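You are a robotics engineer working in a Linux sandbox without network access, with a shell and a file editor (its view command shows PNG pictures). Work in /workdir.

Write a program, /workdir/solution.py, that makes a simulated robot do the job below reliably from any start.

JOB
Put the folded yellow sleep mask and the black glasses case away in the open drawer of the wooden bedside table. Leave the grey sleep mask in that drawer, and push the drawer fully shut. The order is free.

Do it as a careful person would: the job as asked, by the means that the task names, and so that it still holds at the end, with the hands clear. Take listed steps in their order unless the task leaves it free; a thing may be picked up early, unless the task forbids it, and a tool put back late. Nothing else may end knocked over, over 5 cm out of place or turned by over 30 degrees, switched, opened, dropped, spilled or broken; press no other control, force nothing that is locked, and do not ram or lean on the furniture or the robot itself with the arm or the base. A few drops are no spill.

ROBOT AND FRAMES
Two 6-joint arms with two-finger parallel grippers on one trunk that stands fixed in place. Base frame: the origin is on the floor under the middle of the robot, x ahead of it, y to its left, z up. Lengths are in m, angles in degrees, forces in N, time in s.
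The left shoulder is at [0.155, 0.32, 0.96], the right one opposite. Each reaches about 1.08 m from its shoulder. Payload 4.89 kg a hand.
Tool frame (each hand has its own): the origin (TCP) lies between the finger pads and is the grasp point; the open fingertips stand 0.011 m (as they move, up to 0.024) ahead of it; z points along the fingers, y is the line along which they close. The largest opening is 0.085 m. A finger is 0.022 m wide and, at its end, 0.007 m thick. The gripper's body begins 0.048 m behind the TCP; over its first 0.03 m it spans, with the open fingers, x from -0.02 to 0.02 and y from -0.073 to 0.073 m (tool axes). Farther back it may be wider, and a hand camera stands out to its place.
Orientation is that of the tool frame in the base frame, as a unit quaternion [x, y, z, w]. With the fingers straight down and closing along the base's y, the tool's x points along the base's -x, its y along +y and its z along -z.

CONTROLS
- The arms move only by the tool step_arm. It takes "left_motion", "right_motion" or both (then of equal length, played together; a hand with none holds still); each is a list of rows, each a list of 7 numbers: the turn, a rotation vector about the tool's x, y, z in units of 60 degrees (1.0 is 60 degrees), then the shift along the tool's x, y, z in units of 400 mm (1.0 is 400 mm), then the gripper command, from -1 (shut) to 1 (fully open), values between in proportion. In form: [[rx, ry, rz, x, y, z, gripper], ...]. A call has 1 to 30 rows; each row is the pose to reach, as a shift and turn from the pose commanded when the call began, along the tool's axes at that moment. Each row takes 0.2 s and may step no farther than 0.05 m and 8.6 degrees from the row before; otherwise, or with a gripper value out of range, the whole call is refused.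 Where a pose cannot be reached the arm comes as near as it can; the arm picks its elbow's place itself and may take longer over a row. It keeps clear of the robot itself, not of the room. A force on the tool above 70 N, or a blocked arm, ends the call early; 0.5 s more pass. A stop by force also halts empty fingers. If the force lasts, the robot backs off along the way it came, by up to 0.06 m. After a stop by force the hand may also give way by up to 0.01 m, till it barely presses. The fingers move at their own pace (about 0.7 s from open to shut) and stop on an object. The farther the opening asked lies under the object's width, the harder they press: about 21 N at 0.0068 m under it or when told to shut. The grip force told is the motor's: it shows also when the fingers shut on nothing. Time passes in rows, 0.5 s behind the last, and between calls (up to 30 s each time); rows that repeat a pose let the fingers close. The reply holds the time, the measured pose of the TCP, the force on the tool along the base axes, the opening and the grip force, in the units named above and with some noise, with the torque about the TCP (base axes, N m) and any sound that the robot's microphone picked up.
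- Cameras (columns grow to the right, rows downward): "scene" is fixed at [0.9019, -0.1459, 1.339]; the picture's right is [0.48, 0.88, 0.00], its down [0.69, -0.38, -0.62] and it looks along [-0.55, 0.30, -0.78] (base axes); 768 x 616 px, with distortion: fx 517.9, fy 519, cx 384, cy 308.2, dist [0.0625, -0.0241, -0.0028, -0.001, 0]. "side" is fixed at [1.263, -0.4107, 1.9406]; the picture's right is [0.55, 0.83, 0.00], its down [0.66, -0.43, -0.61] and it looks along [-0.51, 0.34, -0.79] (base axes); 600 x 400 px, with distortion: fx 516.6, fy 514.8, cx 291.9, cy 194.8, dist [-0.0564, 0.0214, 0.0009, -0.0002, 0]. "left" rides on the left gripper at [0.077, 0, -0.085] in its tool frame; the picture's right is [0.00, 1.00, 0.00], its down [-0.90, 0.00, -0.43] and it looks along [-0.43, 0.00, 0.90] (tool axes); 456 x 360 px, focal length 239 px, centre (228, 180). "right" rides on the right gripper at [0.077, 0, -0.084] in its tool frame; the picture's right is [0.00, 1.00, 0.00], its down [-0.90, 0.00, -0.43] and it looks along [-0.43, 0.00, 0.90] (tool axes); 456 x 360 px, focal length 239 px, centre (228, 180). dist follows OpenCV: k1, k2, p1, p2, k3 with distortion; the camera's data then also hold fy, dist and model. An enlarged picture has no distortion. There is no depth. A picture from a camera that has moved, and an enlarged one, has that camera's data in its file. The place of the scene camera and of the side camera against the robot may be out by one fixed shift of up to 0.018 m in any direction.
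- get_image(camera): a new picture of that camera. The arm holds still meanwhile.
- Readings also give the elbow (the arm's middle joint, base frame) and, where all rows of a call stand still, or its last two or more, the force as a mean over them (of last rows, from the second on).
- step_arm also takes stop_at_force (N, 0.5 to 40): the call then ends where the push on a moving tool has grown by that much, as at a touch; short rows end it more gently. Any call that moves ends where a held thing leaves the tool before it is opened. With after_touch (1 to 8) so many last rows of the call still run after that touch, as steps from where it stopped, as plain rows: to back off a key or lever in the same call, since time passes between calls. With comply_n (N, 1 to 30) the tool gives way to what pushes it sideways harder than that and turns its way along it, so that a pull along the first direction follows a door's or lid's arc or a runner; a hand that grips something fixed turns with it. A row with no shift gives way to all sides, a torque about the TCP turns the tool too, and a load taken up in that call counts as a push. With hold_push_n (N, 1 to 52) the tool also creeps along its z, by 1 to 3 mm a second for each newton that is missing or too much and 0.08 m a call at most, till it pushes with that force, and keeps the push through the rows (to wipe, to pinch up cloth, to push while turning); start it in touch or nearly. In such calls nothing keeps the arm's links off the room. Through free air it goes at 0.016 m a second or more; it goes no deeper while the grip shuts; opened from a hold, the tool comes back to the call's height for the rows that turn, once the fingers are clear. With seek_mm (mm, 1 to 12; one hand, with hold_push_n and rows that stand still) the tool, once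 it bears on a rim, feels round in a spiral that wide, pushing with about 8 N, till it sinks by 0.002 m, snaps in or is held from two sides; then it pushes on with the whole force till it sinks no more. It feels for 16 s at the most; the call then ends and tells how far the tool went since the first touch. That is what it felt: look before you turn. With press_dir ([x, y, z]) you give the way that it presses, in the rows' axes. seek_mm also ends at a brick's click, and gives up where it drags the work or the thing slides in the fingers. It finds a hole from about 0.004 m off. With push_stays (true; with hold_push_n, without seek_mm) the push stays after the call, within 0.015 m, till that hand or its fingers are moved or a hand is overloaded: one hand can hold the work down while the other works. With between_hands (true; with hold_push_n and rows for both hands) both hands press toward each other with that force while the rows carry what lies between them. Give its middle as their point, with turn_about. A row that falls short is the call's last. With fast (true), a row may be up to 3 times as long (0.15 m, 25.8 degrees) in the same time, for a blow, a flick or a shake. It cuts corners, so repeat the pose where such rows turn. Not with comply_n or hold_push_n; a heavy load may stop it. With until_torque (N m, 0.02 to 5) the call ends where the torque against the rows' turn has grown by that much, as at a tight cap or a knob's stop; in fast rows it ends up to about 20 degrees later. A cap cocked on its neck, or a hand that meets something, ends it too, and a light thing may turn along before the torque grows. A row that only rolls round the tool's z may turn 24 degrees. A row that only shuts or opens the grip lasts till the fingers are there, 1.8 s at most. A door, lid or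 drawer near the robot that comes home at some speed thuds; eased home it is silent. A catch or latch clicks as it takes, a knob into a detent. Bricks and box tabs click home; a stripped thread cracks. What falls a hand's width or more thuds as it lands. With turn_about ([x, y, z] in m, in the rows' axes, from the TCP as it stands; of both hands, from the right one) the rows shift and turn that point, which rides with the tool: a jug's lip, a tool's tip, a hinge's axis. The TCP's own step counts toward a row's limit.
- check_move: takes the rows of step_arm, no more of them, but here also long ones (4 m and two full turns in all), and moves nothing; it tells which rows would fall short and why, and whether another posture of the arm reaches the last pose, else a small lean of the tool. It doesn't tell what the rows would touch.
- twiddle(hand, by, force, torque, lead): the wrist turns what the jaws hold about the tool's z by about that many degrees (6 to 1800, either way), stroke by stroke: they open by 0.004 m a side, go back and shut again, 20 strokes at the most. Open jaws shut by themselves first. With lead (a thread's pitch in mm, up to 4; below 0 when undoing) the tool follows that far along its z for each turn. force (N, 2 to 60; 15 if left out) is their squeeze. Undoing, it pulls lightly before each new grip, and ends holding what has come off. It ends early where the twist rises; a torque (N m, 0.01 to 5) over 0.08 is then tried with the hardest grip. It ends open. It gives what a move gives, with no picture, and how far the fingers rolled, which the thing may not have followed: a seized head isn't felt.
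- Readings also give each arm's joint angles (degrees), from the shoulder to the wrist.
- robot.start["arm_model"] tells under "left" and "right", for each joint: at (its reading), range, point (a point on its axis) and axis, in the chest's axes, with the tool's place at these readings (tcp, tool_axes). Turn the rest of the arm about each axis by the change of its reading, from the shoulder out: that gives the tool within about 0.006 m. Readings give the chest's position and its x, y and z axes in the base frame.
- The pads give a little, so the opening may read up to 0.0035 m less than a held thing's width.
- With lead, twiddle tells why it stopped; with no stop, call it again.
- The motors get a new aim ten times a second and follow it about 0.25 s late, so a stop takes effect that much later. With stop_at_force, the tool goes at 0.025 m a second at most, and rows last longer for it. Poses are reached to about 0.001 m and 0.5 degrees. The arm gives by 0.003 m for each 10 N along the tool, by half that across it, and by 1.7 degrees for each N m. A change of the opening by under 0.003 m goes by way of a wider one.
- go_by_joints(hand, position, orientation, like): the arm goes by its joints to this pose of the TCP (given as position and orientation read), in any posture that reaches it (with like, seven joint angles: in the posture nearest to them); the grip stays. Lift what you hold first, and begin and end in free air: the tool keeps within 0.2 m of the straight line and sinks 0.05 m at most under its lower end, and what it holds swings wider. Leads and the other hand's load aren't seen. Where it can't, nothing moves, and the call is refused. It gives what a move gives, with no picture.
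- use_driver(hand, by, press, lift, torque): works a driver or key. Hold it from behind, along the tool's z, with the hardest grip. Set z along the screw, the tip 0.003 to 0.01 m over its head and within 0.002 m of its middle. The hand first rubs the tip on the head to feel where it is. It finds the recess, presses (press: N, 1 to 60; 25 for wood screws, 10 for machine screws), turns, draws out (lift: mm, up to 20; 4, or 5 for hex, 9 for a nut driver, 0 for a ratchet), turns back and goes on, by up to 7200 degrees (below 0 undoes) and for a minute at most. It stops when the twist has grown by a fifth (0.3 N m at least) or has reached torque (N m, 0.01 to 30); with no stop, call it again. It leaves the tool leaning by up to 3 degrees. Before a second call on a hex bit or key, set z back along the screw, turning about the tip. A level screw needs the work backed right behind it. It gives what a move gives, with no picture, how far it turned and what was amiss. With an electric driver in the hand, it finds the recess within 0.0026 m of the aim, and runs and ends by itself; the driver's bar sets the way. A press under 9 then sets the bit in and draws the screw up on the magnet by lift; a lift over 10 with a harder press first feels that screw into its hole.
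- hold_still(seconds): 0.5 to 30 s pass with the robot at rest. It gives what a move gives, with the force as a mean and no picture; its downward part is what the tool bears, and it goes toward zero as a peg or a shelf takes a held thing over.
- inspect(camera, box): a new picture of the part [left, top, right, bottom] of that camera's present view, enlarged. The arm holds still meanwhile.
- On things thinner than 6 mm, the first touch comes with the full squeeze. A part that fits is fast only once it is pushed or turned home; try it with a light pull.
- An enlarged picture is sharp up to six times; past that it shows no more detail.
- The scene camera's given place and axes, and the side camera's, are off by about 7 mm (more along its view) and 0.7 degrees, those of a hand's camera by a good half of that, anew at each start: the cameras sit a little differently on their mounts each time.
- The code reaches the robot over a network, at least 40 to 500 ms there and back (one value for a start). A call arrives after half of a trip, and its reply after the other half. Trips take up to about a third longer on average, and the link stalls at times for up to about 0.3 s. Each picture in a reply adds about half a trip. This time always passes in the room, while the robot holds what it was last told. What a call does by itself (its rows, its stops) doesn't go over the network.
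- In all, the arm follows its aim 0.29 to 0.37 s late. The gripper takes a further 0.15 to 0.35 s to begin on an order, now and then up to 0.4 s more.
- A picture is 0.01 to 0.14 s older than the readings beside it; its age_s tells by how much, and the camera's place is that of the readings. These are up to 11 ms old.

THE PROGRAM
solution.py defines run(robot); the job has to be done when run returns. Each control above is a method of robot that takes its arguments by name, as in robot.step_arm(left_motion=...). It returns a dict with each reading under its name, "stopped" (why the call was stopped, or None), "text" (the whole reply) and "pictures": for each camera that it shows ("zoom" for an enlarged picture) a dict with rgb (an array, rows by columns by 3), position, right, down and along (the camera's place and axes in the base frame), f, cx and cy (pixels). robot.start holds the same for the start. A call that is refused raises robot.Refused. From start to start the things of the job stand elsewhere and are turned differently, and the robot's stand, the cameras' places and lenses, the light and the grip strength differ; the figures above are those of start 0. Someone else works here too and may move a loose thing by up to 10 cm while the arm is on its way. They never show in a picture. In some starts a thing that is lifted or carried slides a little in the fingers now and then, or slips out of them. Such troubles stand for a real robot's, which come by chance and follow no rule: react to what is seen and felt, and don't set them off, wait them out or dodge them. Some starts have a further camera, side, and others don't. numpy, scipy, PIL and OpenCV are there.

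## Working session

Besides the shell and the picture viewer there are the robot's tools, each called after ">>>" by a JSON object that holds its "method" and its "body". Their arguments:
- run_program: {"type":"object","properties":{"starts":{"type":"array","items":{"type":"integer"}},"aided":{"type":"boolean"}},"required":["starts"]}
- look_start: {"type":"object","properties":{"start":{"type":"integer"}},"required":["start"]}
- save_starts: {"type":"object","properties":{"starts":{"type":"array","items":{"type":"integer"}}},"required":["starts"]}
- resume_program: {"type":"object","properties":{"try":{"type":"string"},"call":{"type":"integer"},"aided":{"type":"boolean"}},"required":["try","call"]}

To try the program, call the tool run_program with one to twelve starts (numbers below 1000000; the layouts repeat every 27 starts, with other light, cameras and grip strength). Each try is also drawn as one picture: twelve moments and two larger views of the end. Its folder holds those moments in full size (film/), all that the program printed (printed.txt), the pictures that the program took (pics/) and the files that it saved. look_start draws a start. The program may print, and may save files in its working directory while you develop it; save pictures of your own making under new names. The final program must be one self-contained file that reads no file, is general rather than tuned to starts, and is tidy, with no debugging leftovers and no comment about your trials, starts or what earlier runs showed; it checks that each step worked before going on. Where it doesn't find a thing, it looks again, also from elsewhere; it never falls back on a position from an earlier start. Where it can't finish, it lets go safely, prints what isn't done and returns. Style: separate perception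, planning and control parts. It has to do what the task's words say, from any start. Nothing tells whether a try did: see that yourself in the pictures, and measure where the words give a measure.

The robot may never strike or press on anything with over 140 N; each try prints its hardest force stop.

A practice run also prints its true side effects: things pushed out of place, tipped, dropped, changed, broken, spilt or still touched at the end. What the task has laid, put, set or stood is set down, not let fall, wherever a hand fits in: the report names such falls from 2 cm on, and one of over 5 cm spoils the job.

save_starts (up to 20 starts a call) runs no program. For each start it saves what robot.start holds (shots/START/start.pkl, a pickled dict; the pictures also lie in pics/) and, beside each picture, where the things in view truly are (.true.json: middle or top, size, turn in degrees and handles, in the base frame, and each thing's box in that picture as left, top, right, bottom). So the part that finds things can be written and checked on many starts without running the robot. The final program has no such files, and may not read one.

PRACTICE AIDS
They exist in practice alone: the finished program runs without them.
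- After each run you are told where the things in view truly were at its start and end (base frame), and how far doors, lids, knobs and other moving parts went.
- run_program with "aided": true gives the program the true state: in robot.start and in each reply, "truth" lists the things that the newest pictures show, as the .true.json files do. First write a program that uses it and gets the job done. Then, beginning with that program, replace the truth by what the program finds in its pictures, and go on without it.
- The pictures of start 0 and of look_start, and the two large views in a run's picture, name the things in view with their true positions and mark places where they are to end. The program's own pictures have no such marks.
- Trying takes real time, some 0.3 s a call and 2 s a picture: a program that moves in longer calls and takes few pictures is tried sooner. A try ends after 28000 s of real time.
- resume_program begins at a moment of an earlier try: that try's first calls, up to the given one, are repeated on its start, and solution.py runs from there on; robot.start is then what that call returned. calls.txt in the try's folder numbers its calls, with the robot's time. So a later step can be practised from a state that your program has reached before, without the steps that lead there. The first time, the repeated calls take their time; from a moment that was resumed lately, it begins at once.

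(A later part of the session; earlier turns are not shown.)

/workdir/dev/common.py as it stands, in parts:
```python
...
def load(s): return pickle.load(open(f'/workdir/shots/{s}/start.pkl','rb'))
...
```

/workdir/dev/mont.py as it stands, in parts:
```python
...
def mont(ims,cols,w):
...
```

View /workdir/dev/m1.png

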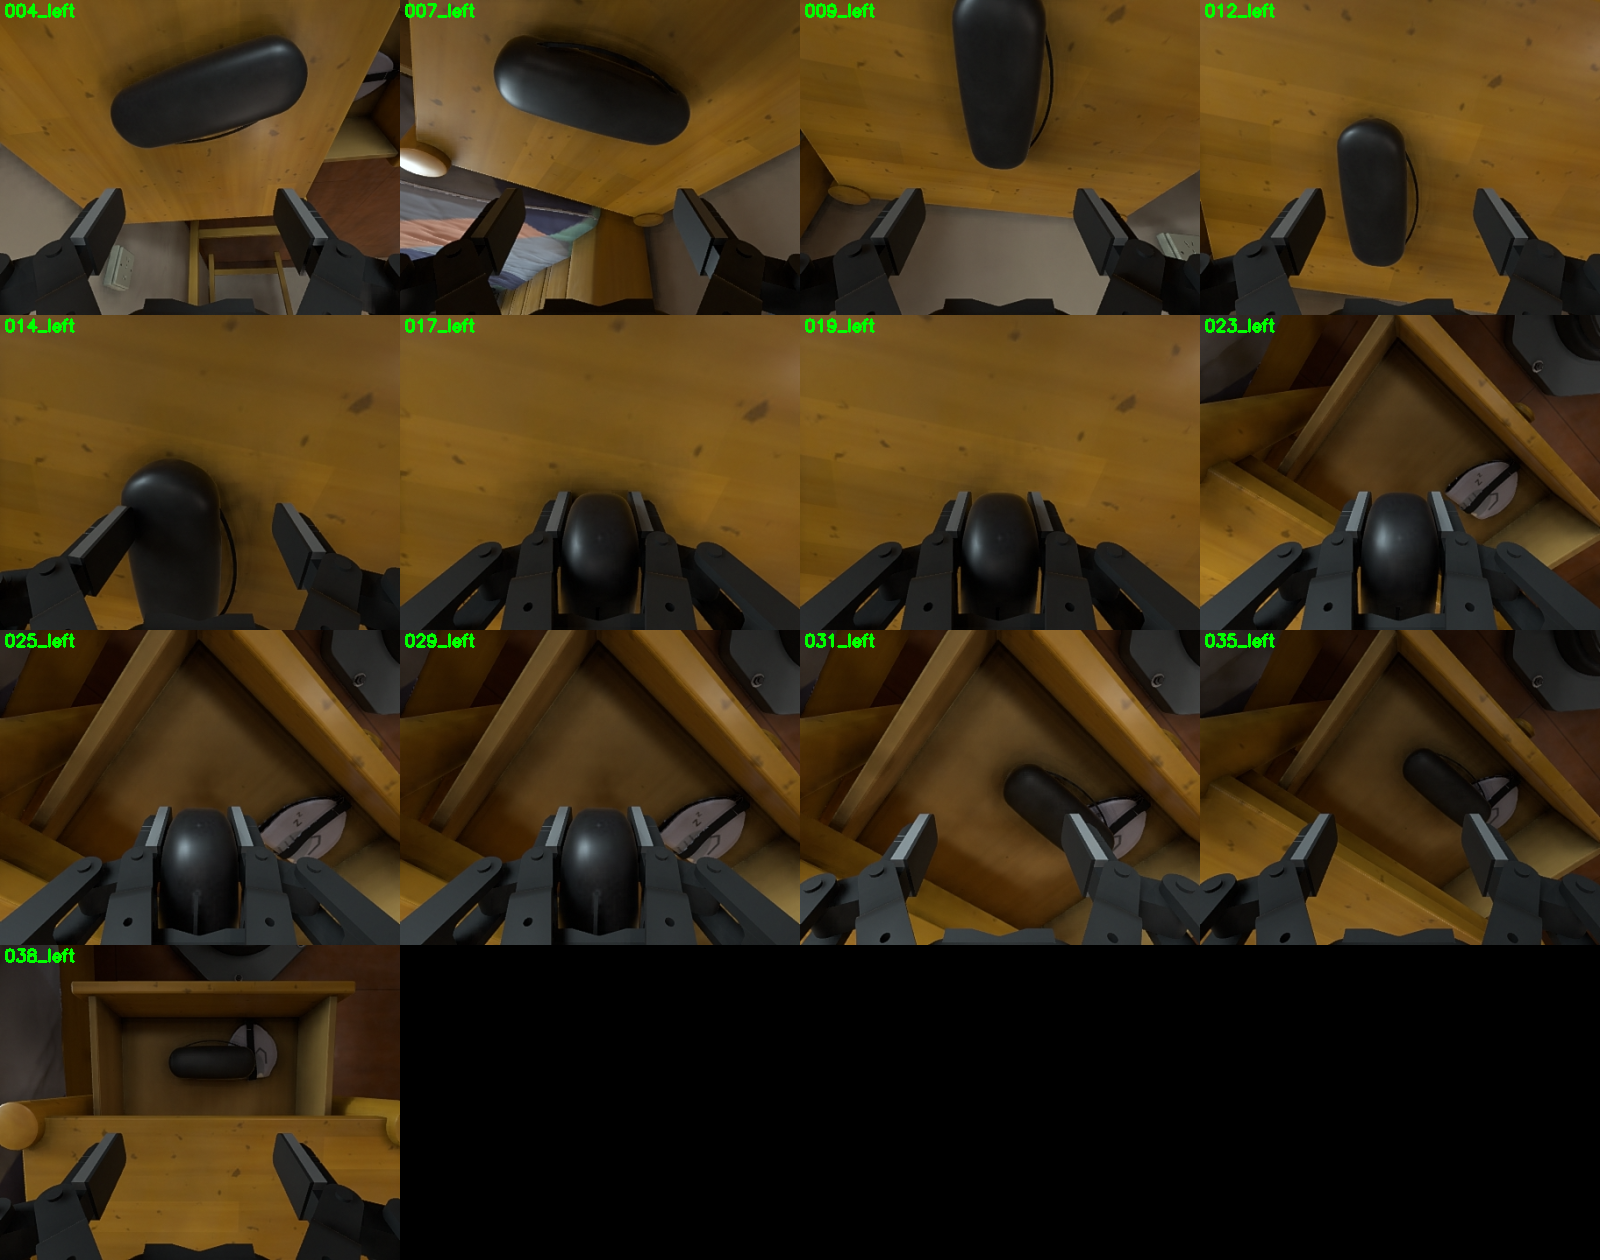

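```bash
cd /workdir; ls; ls dev runs shots | head -120; cat dev/lib0.py; cat dev/common.py
```

```text
dev
pics
runs
shots
solution.py
start0
dev:
cal007.pkl
common.py
e1.py
e2.py
e3.py
e4.py
e5.py
e6.py
fit2.py
fitmodel.py
geo.py
lib0.py
m003.npy
m1.png
m2.png
mont.py
o1.txt
o2.txt
opt1.py
rm.py

runs:
003_start0
004_start5
005_start1
006_start16
007_start0
008_start4
009_start5

shots:
0
1
10
11
12
13
14
15
16
17
18
19
2
20
21
22
23
24
25
26
27
28
29
3
30
31
32
33
34
35
36
37
38
39
4
5
6
7
8
9
import numpy as np, pickle, time
from scipy.spatial.transform import Rotation as Rot

def rz(a):
    c,s=np.cos(a),np.sin(a); return np.array([[c,-s,0],[s,c,0],[0,0,1.]])
def down(yaw_deg, lean_deg=0.0):
    """tool x (camera side) points to the heading yaw; lean>0 tips the fingers away from the camera side"""
    a=np.radians(yaw_deg)
    R=np.array([[np.cos(a),np.sin(a),0],[np.sin(a),-np.cos(a),0],[0,0,-1.]])
    return R@Rot.from_rotvec([0,-np.radians(lean_deg),0]).as_matrix()
class Arm:
    def __init__(s,robot,hand):
        s.r=robot; s.h=hand; s.last=robot.start; s.g=1.0
        s.sync()
        s.g=min(1,2*s.last[hand+'_grip_width']/0.085-1)
    def sync(s):
        s.p=np.array(s.last[s.h+'_position']); s.R=Rot.from_quat(s.last[s.h+'_orientation']).as_matrix()
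    def rows(s,p,R,g,step=0.04,ang=8,hold=0):
        dp=s.R.T@(np.array(p)-s.p); rv=Rot.from_matrix(s.R.T@R).as_rotvec()
        n=int(max(1,np.ceil(np.linalg.norm(dp)/step),np.ceil(np.degrees(np.linalg.norm(rv))/ang)))
        rows=[list(np.degrees(rv)*k/n/60)+list(dp*k/n/0.4)+[g] for k in range(1,n+1)]
        return [[float(x) for x in r] for r in rows+[rows[-1]]*hold]
    def go(s,p=None,R=None,g=None,step=0.04,ang=8,hold=0,say=True,**kw):
        p=s.p if p is None else np.array(p,float); R=s.R if R is None else R
        if g is not None: s.g=g
        while True:
            rows=s.rows(p,R,s.g,step,ang,hold)
            more=len(rows)>30
            s.last=s.r.step_arm(**{s.h+'_motion':rows[:30]},**kw); s.sync()
            if s.last['stopped'] or not more: break
        if say: s.say(p)
        return s.last
    def say(s,p=None):
        L=s.last;h=s.h
        print(h,'t',L['time'],'p',L[h+'_position'],'err',None if p is None else np.round((s.p-p)*1000,1),'F',L[h+'_contact_force'],'w',L[h+'_grip_width'],L[h+'_grip_force'],'q',L[h+'_joint angles'],'stop',L['stopped'])
def thing(r,name,key=None):
    for t in r['truth']:
        if t['name']==name and (key is None or key in t): return t
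class Tab:
    def __init__(s,start):
        f=thing(start,'bedside drawer','top'); d=thing(start,'bedside drawer','axis')
        s.yaw=f['yaw']+90; s.o=np.array([f['top'][0],f['top'][1],0]); s.R=rz(np.radians(s.yaw))
        if s.R[:,0]@d['axis']>0: s.yaw+=180; s.R=rz(np.radians(s.yaw))
    def w(s,u,v,z): return s.o+s.R@[u,v,z]
    def l(s,p): return s.R.T@(np.array(p)-s.o)
def zoom(robot,c,P,w=0.12):
    p=robot.start['pictures'][c]; H,W=p['rgb'].shape[:2]; d=P-p['position']; z=d@p['along']; x=p['cx']+p['f']*(d@p['right'])/z; y=p['cy']+p['f']*(d@p['down'])/z; h=w*p['f']/z
    x=np.clip(x,h,W-h); y=np.clip(y,h*.8,H-h*.8)
    return robot.inspect(camera=c,box=[int(x-h),int(y-h*.8),int(x+h),int(y+h*.8)])
def showmask(T,r):
    m=thing(r,'yellow sleep mask')
    if m: print('   mask',np.round(T.l(m['centre']),3),[list(np.round(T.l(c),3).tolist()) for c in m['corners']],m['top_z'])
def tip(w): return 0.011+np.sqrt(0.0575**2-(w/2-0.0055)**2)-0.044
def maskframe(T,r):
    m=thing(r,'yellow sleep mask'); c=np.array(m['corners'])[:,:2]
    f=c[3]-c[0]; f/=np.linalg.norm(f); ax=np.array([-f[1],f[0]])
    if ax@(c[0]-c[2])<0: ax=-ax
    return np.array(m['centre']),ax,f,(c[0]+c[3])/2
import json,pickle,glob,numpy as np
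def load(s): return pickle.load(open(f'/workdir/shots/{s}/start.pkl','rb'))
def truth(s):
    T={}
    for f in glob.glob(f'/workdir/shots/{s}/pics/*.true.json'):
        for t in json.load(open(f))['things']:
            n=t['name']
            if n=='bedside drawer' and 'top' in t: n='floor'
            T[n]=t
    return T
```

```bash
cd /workdir; cat dev/geo.py; cat dev/fitmodel.py; cat dev/fit2.py; cat dev/opt1.py; cat dev/mont.py dev/rm.py
```

```text
import numpy as np,cv2,json,glob,os
from lib0 import rz
def loadpic(f):
    c=json.load(open(f[:-4]+'.json')); c={k:(np.array(v) if isinstance(v,list) else v) for k,v in c.items()}
    c['rgb']=cv2.imread(f)[:,:,::-1].copy(); return c
def proj(c,P):
    d=np.asarray(P,float)-c['position']
    z=d@c['along']; x=d@c['right']/z; y=d@c['down']/z
    if 'dist' in c:
        k1,k2,p1,p2,k3=c['dist']; r2=x*x+y*y; k=1+r2*(k1+r2*(k2+r2*k3))
        x,y=x*k+2*p1*x*y+p2*(r2+2*x*x), y*k+p1*(r2+2*y*y)+2*p2*x*y
    return np.stack([c['f']*x+c['cx'],c.get('fy',c['f'])*y+c['cy']],-1)
def ortho(c,o,yaw,ur,vr,z,res,grid=0.02,gain=1.0):
    us=np.arange(ur[1],ur[0],-res); vs=np.arange(vr[1],vr[0],-res)
    U,V=np.meshgrid(us,vs,indexing='ij')
    P=np.stack([U,V,np.full_like(U,z)],-1)@rz(np.radians(yaw)).T+[o[0],o[1],0]
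    px=(proj(c,P)-0.5).astype(np.float32)
    im=cv2.remap(c['rgb'][:,:,::-1],px[...,0],px[...,1],cv2.INTER_CUBIC)
    im=np.clip(im*gain,0,255).astype(np.uint8)
    if grid:
        for u in np.arange(np.ceil(ur[0]/grid),ur[1]/grid)*grid:
            y=int(round((ur[1]-u)/res)); im[y:y+1,::4]=(255,255,0); cv2.putText(im,'%.2f'%u,(0,y),0,0.35,(255,255,255),1)
        for v in np.arange(np.ceil(vr[0]/grid),vr[1]/grid)*grid:
            x=int(round((vr[1]-v)/res)); im[::4,x:x+1]=(255,255,0); cv2.putText(im,'%.2f'%v,(x-14,im.shape[0]-4),0,0.35,(255,255,255),1)
    return im
from geo import *
import sys
from scipy.spatial.transform import Rotation as Rot
from scipy.optimize import least_squares
from scipy.ndimage import map_coordinates,gaussian_filter
P0=dict(tf=0.010,tb=0.390,tl=0.243,tr=-0.243,tz=0.472, pi=-0.1575,po=-0.173,pz=0.421,pl=0.2,pr=-0.2, si=0.172,so=0.182,sz=0.412, fz=0.307, ru=0.025,rz=0.425,tz2=0.454,pb=0.29)
def edges(p):
    g=type('o',(),p)
    E=[('topfront',(g.tf,-0.2,g.tz),(g.tf,0.2,g.tz)),('topleft',(0.06,g.tl,g.tz),(0.35,g.tl,g.tz)),('topright',(0.06,g.tr,g.tz),(0.35,g.tr,g.tz)),('topback',(g.tb,-0.19,g.tz),(g.tb,0.19,g.tz)),
    ('pout',(g.po,g.pr,g.pz),(g.po,g.pl,g.pz)),('pin',(g.pi,g.pr,g.pz),(g.pi,g.pl,g.pz)),('pl',(g.po,g.pl,g.pz),(g.pi,g.pl,g.pz)),('pr',(g.po,g.pr,g.pz),(g.pi,g.pr,g.pz)),
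    ('slo',(g.pi,g.so,g.sz),(0.0,g.so,g.sz)),('sli',(g.pi,g.si,g.sz),(0.0,g.si,g.sz)),('sro',(g.pi,-g.so,g.sz),(0.0,-g.so,g.sz)),('sri',(g.pi,-g.si,g.sz),(0.0,-g.si,g.sz)),
    ('fl',(g.pi,g.si,g.fz),(0.05,g.si,g.fz)),('fr',(g.pi,-g.si,g.fz),(0.05,-g.si,g.fz)),('ff',(g.pi,-g.si,g.fz),(g.pi,g.si,g.fz)),
    ('rail',(g.ru,-0.2,g.rz),(g.ru,0.2,g.rz)),('toplow',(g.tf,-0.2,g.tz2),(g.tf,0.2,g.tz2)),('pbot',(g.po,g.pr,g.pb),(g.po,g.pl,g.pb))]
    return E
def fix(c,m):
    A=np.stack([c['right'],c['down'],c['along']],1); c=dict(c)
    c['position']=c['position']+A@m[:3]; A=A@Rot.from_rotvec(m[3:]).as_matrix()
    c['right'],c['down'],c['along']=A.T; return c
def W(P): return np.asarray(P)@rz(np.pi/4).T+[0.4764,0.3291,0]
def draw(c,p,k=2,gam=0.7):
    im=cv2.resize(c['rgb'][:,:,::-1],None,fx=k,fy=k,interpolation=cv2.INTER_CUBIC); im=(255*(im/255.)**gam).astype(np.uint8)
    for n,a,b in edges(p):
        L=np.linalg.norm(np.subtract(a,b))
        for x,y in proj(c,W(np.linspace(a,b,max(3,int(L/0.012)))))*k-0.5:
            if 0<=x<im.shape[1]-2 and 0<=y<im.shape[0]-2: im[int(round(x*0+y)),int(round(x))]=(255,255,0); im[int(round(y)),int(round(x))+1]=(255,255,0)
    return im
if __name__=='__main__':
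    d='../runs/003_start0/pics/'
    C=[loadpic(d+f'0{n}_left.png') for n in(16,18,21,23,26,28,32)]
    # calibrate the camera from natural features seen in several views
    sift=cv2.SIFT_create(contrastThreshold=0.008)
    F=[]
    for c in C:
        g=(255*(cv2.cvtColor(c['rgb'],cv2.COLOR_RGB2GRAY)/255.)**0.6).astype(np.uint8)
        m=np.ones(g.shape,np.uint8); m[215:,:145]=0; m[215:,300:]=0
        F.append(sift.detectAndCompute(g,m))
    M=[]
    for i in range(len(C)):
        for j in range(i):
            for a,b in cv2.BFMatcher().knnMatch(F[i][1],F[j][1],2):
                if a.distance<0.72*b.distance: M.append((i,j,np.array(F[i][0][a.queryIdx].pt)+0.25,np.array(F[j][0][a.trainIdx].pt)+0.25))
    def ray(c,p):
        r=c['along']+c['right']*(p[0]-c['cx'])/c['f']+c['down']*(p[1]-c['cy'])/c['f']; return r/np.linalg.norm(r)
    def res(m):
        D=[fix(c,m) for c in C]; o=[]
        for i,j,a,b in M:
            ra,rb=ray(D[i],a),ray(D[j],b); n=np.cross(ra,rb); o.append((D[i]['position']-D[j]['position'])@n/np.linalg.norm(n)/0.0007)
        return np.r_[o,m[:3]/0.004,m[3:]/0.007]
    r=least_squares(res,np.zeros(6),loss='cauchy',x_scale=0.005); print(len(M),r.x.round(4),np.median(abs(r.fun)),np.median(abs(res(np.zeros(6)))))
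    np.save('m003.npy',r.x)
    D=[fix(c,r.x) for c in C]
    cv2.imwrite('m1.png',np.vstack([np.hstack([draw(D[i],P0) for i in(0,1)]),np.hstack([draw(D[i],P0) for i in(5,6)])]))
from fitmodel import *
import pickle
C=pickle.load(open('../runs/007_start0/e4.pkl','rb'))
for c in C[:3]: print(np.round(c['R'].T@(c['position']-c['tcp']),4),np.round(c['R'].T@c['along'],4),np.round(c['R'].T@c['right'],4))
sift=cv2.SIFT_create(contrastThreshold=0.008)
F=[]
for c in C:
    g=(255*(cv2.cvtColor(c['rgb'],cv2.COLOR_RGB2GRAY)/255.)**0.6).astype(np.uint8)
    m=np.ones(g.shape,np.uint8); m[215:,:145]=0; m[215:,300:]=0
    F.append(sift.detectAndCompute(g,m))
M=[]
for i in range(len(C)):
    for j in range(i):
        for a,b in cv2.BFMatcher().knnMatch(F[i][1],F[j][1],2):
            if a.distance<0.7*b.distance: M.append((i,j,np.array(F[i][0][a.queryIdx].pt)+0.25,np.array(F[j][0][a.trainIdx].pt)+0.25))
def ray(c,p):
    r=c['along']+c['right']*(p[0]-c['cx'])/c['f']+c['down']*(p[1]-c['cy'])/c['f']; return r/np.linalg.norm(r)
def res(m):
    D=[fix(c,m) for c in C]; o=[]
    for i,j,a,b in M:
        ra,rb=ray(D[i],a),ray(D[j],b); n=np.cross(ra,rb); o.append((D[i]['position']-D[j]['position'])@n/np.linalg.norm(n)/0.0004)
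    return np.r_[o,m[:3]/0.004,m[3:]/0.007]
r=least_squares(res,np.zeros(6),loss='cauchy',x_scale=0.005); print(len(M),r.x.round(4),np.median(abs(r.fun)),np.median(abs(res(np.zeros(6)))))
D=[fix(c,r.x) for c in C]
pickle.dump(D,open('cal007.pkl','wb'))
P0.update(pz=0.413,sz=0.405,po=-0.1745,pi=-0.1585,tf=0.011,si=0.172,so=0.182,rz=0.42,ru=0.023)
cv2.imwrite('m1.png',np.vstack([np.hstack([draw(D[i],P0) for i in(1,3)]),np.hstack([draw(D[i],P0) for i in(6,9)])]))
import numpy as np,sys
from lib0 import *
from scipy.optimize import differential_evolution
def boxpts(lo,hi,d=0.012):
    g=np.stack(np.meshgrid(*[np.linspace(a,b,max(2,int(np.ceil((b-a)/d))+1)) for a,b in zip(lo,hi)],indexing='ij'),-1).reshape(-1,3)
    on=(np.isclose(g,lo)|np.isclose(g,hi)).sum(1)>=2
    return g[on]
def hand(w):
    t=tip(w); k=np.interp(w,[0,0.03,0.068,0.085],[0.064,0.067,0.070,0.076])
    P=[]
    for s in(1,-1):
        P.append(boxpts([-0.011,w/2,t-0.04],[0.011,w/2+0.012,t])*[1,s,1])
        P.append(boxpts([-0.019,w/2,-0.06],[0.019,w/2+0.018,t-0.036])*[1,s,1])
        P.append(boxpts([-0.015,0.04,-0.095],[0.015,k,t-0.04])*[1,s,1])
    a=np.linspace(0,2*np.pi,16,endpoint=False)
    for z in np.arange(-0.10,-0.2,-0.015): P.append(np.c_[0.039*np.cos(a),0.039*np.sin(a),np.full(16,z)])
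    P.append(boxpts([-0.056,-0.018,-0.122],[-0.035,0.018,-0.083]))
    P.append(boxpts([-.013]*3,[.013]*3)@Rot.from_rotvec([0,-np.radians(25.5),0]).as_matrix().T+[0.083,0,-0.099])
    return np.vstack(P)
s=float(sys.argv[1]); maxlean=float(sys.argv[2]); shift=float(sys.argv[3])
def boxes(swept):
    B=np.array([[0,-.241,.454,.38,.241,.4725],[.012,-.22,.42,.38,.22,.454],[.0115-s,-.2,.29,.0275-s,.2,.413],[.0275-s,.172,.3,.3,.183,.405],[.0275-s,-.183,.3,.3,-.172,.405]])
    if swept: B[:,2]=-1
    return B
B0,B1=boxes(0),boxes(1)
def sdf(P,B):
    q=np.maximum(B[:,None,:3]-P,P-B[:,None,3:]); return (np.linalg.norm(np.maximum(q,0),axis=-1)+np.minimum(q.max(-1),0)).min()
a=np.linspace(0,2*np.pi,24,endpoint=False)
CASE=np.c_[np.sign(np.cos(a+.01))*(0.0795-0.027)+0.027*np.cos(a+.01),np.sign(np.sin(a+.01))*0.005+0.027*np.sin(a+.01)]
MASK=np.array([[0,-.042],[0,.042],[.02,.048],[.045,.05],[.07,.04],[.09,.025],[.106,0],[.09,-.025],[.07,-.04],[.045,-.048],[.02,-.047]])
GREY=np.c_[0.146-s-MASK[:,0],0.074+MASK[:,1]]
D=np.c_[np.cos(np.arange(72)*np.pi/36),np.sin(np.arange(72)*np.pi/36)]
def gap(A,B): return ((B@D.T).min(0)-(A@D.T).max(0)).max()
HC,HM=hand(0.074),hand(0.07)
def put(S,u,v,y): return S@rz(np.radians(y))[:2,:2].T+[u,v]
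def clear(H,O,u,v,z,y,l,sh):
    P=H@down(y,l).T+[u,v,z]
    return min(sdf(P,B0),sdf(P-[sh,0,-0.02],B1),sdf(P+[0,0,0.02],B0),sdf(O-[sh,0,-0.02],B1),sdf(O,B0))
def f(x,say=False):
    u,v,y,l,e,sh,u2,v2,y2,l2,side,sh2=x
    C=put(CASE+[e,0],u,v,y); M=put((MASK-[0.035,0])*[np.sign(side),1],u2,v2,y2)
    c1=clear(HC,np.c_[C,np.full(len(C),0.327)],u,v,0.33,y,l,sh)
    Mh=put((MASK-[0.035,0])*[np.sign(side),0.4],u2,v2,y2)
    c2=clear(HM,np.c_[Mh,np.full(len(M),0.33)],u2,v2,0.339,y2,l2,sh2)
    Fi=put(np.array([[-.011,-.048],[.011,-.048],[.011,.048],[-.011,.048]]),u,v,y)
    g=[gap(C,GREY),gap(Fi,GREY)+0.004,gap(M,GREY),gap(M,C),sdf(np.c_[M,np.full(len(M),0.32)],B0)]
    ins=lambda S:min(S[:,0].min()-(.0275-s),0.172-abs(S[:,1]).max())
    g[-1]=ins(M); g.append(ins(C)-0.003)
    if say: print(np.round(x,3).tolist(),'\n clear',round(c1,4),round(c2,4),'gaps',np.round(g,4))
    return -min(c1,c2,min(g)+0.006)
for seed in range(5):
    r=differential_evolution(f,[(-.2,0),(-.15,.15),(-180,180),(-maxlean,maxlean),(-.015,.015),(0,shift),(-.2,0),(-.15,.15),(-180,180),(-maxlean,maxlean),(-1,1),(0,shift)],seed=seed,popsize=10,maxiter=300,tol=1e-4,polish=False,recombination=0.9)
    f(r.x,True); sys.stdout.flush()
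import sys,cv2,numpy as np,pickle
def mont(ims,cols,w):
    out=[]
    for t,im in ims:
        h=int(im.shape[0]*w/im.shape[1]); im=cv2.resize(im,(w,h),interpolation=cv2.INTER_AREA if w<im.shape[1] else cv2.INTER_CUBIC)
        im=im.copy(); cv2.putText(im,str(t),(4,16),0,0.55,(0,255,0),2); out.append(im)
    H=max(i.shape[0] for i in out)
    out=[np.pad(i,((0,H-i.shape[0]),(0,0),(0,0))) for i in out]
    while len(out)%cols: out.append(np.zeros_like(out[0]))
    return np.vstack([np.hstack(out[i:i+cols]) for i in range(0,len(out),cols)])
if __name__=='__main__':
    cam=sys.argv[1]; ss=eval(sys.argv[2])
    ims=[]
    for s in ss:
        d=pickle.load(open(f'shots/{s}/start.pkl','rb'))
        if cam in d['pictures']: ims.append((s,d['pictures'][cam]['rgb'][:,:,::-1]))
    cv2.imwrite(sys.argv[3],mont(ims,int(sys.argv[4]),int(sys.argv[5])))
import sys,glob,cv2,os
sys.path.insert(0,'/workdir/dev')
from mont import mont
d=sys.argv[1]; pat=sys.argv[2] if len(sys.argv)>2 else '*'
fs=sorted(sum([glob.glob(f'{d}/pics/{p}.png') for p in pat.split(',')],[]))
cols=int(sys.argv[3]) if len(sys.argv)>3 else 4; w=int(sys.argv[4]) if len(sys.argv)>4 else 456
cv2.imwrite('/workdir/dev/m1.png',mont([(os.path.basename(f)[:-4],cv2.imread(f)) for f in fs],cols,w)); print(len(fs))
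```

```bash
cd /workdir; python3 dev/mont.py scene "range(0,12)" dev/m1.png 4 480; python3 dev/mont.py side "range(0,12)" dev/m2.png 4 480; cat dev/e6.py; cat dev/e5.py
```

```text
def run(robot):
    T=Tab(robot.start); T.o=T.w(0.012,0,0)
    L=Arm(robot,'left'); R=Arm(robot,'right')
    out=[]
    def view(A,*a,**k):
        A.go(*a,hold=3,**k)
        r=robot.get_image(camera=A.h); c=r['pictures'][A.h]; c['tcp']=A.p; c['R']=A.R; c['w']=A.last[A.h+'_grip_width']; c['truth']=r['truth']; out.append(c)
        t=thing(r,'glasses case'); print('   case',t and (np.round(T.l(t['centre']),4),t['yaw']-T.yaw,t['tilt'],t['foot_top_z']))
    R.go(T.w(-0.33,-0.45,0.75),down(T.yaw+180,0),say=False)
    t=thing(robot.start,'glasses case'); c=np.array(t['centre']); yaw=t['yaw']
    if np.cos(np.radians(yaw))>0: yaw+=180
    view(L,c+[0,0,0.10],down(yaw+70,25),say=False)
    view(L,c+[0,0,0.10],down(yaw-70,25),say=False)
    view(L,c+[0,0,0.10],down(yaw,25),say=False)
    view(L,c+[0,0,0.08],down(yaw),say=False)
    view(L,c+[0,0,0.003],step=0.015)
    view(L,g=-1)
    view(L,c+[0,0,0.033],step=0.01)
    print(robot.hold_still(seconds=1)['left_contact_force'])
    view(L,T.w(-0.083,-0.096,0.53),down(T.yaw-139.5),step=0.025)
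    view(L,T.w(-0.083,-0.096,0.35),step=0.01,stop_at_force=6)
    L.go(T.w(-0.069,-0.096,0.338),step=0.005,stop_at_force=6)
    view(L,T.w(-0.069,-0.096,0.32),step=0.0015,stop_at_force=3)
    view(L,g=2*0.074/0.085-1)
    L.go(T.w(-0.083,-0.096,0.37),step=0.005,stop_at_force=6)
    view(L,T.w(-0.083,-0.096,0.53),step=0.02)
    view(L,T.w(0.0,-0.02,0.62),down(T.yaw+180,-20),g=1)
    pickle.dump(out,open('e6.pkl','wb'))
def run(robot):
    T=Tab(robot.start)
    L=Arm(robot,'left'); R=Arm(robot,'right')
    def see(cam='scene'):
        robot.get_image(camera='right'); r=zoom(robot,cam,R.p,0.13); showmask(T,r); return r
    L.go(T.w(0.15,0.3,0.75),down(T.yaw+180),say=False)
    c,ax,f,fold=maskframe(T,robot.start)
    g=np.r_[fold-0.035*ax-0.005*f,0.56]
    yaw=np.degrees(np.arctan2(-ax[1],-ax[0]))
    R.go(g,down(yaw),hold=2)
    g[2]=0.515; R.go(g,hold=1)
    g[2]=0.495; R.go(g,step=0.002,stop_at_force=3); see()
    rows=[[0,0,0,0,0,0,float(x)] for x in [1,1,1]+list(np.linspace(0.9,-1,20))+[-1]*4]
    R.last=robot.step_arm(right_motion=rows,hold_push_n=4); R.sync(); R.g=-1; R.say(); print(R.last['text'].split('\n')[-2:]); see()
    R.go(R.p+[0,0,0.05],step=0.015,hold=2); see()
    R.go(T.w(-0.085,-0.11,0.56),down(T.yaw+90),step=0.03,hold=1)
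    R.go(T.w(-0.075,-0.10,0.37),step=0.02,hold=2); see('side')
    R.go(T.w(-0.075,-0.10,0.337),step=0.003,stop_at_force=3); see('side')
    for w in (0.03,0.05,0.07):
        R.go(g=2*w/0.085-1,hold=3); see('side')
    R.go(R.p+[0,0,0.04],step=0.01,hold=2); see('side')
    R.go(R.p+[0,0,0.15],hold=2); see('side')
```

View /workdir/dev/m1.png

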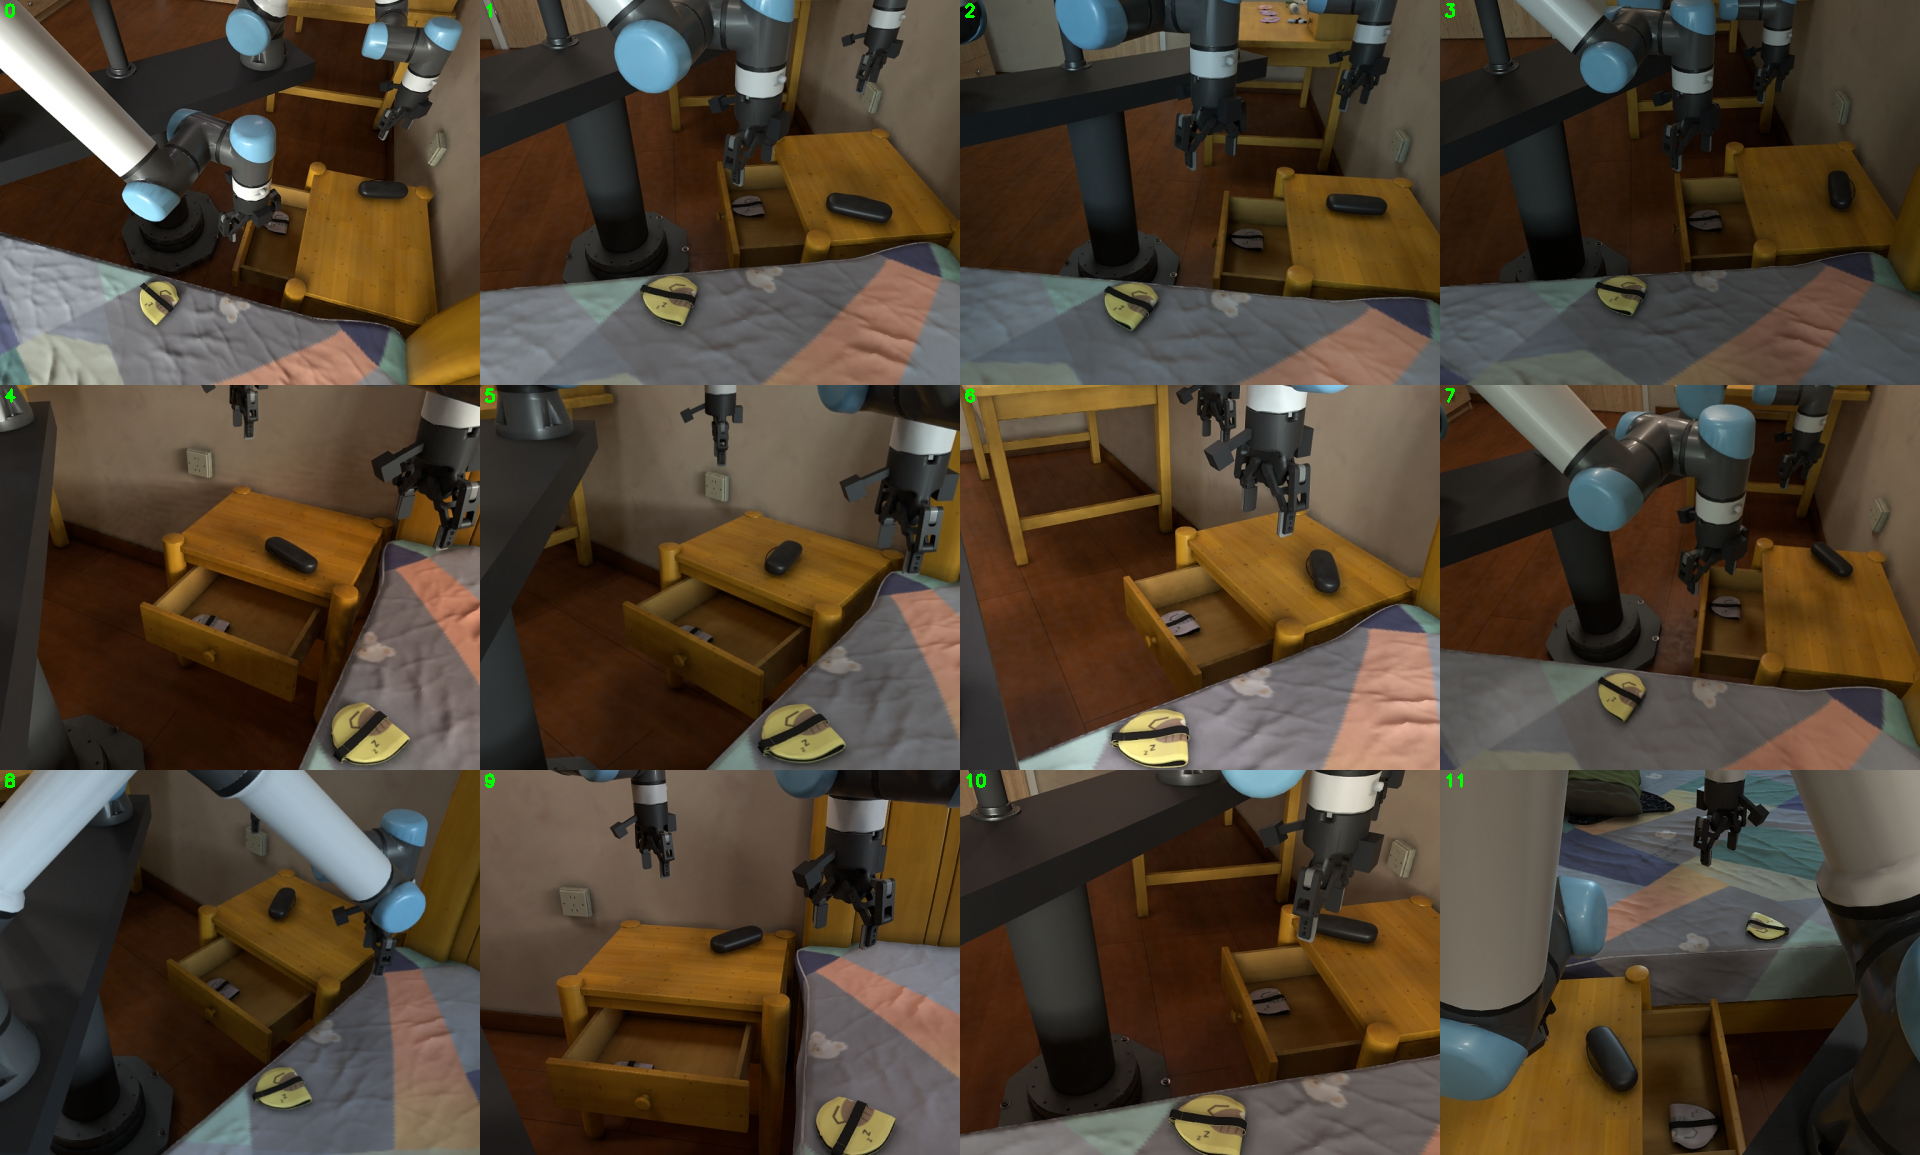

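```bash
cd /workdir; python3 dev/mont.py scene "range(12,40)" dev/m1.png 7 280; python3 - <<'E'
import sys; sys.path.insert(0,'dev')
from mont import *
ims=[]
for s in [0,1,2,3,4,5,6,7,8,9,10,11,16,21]:
    d=pickle.load(open(f'shots/{s}/start.pkl','rb'))
    for c in('left','right'): ims.append((f'{s}{c[0]}',d['pictures'][c]['rgb'][:,:,::-1]))
cv2.imwrite('dev/m2.png',mont(ims,7,280))
E
```

```text
(no output)
```

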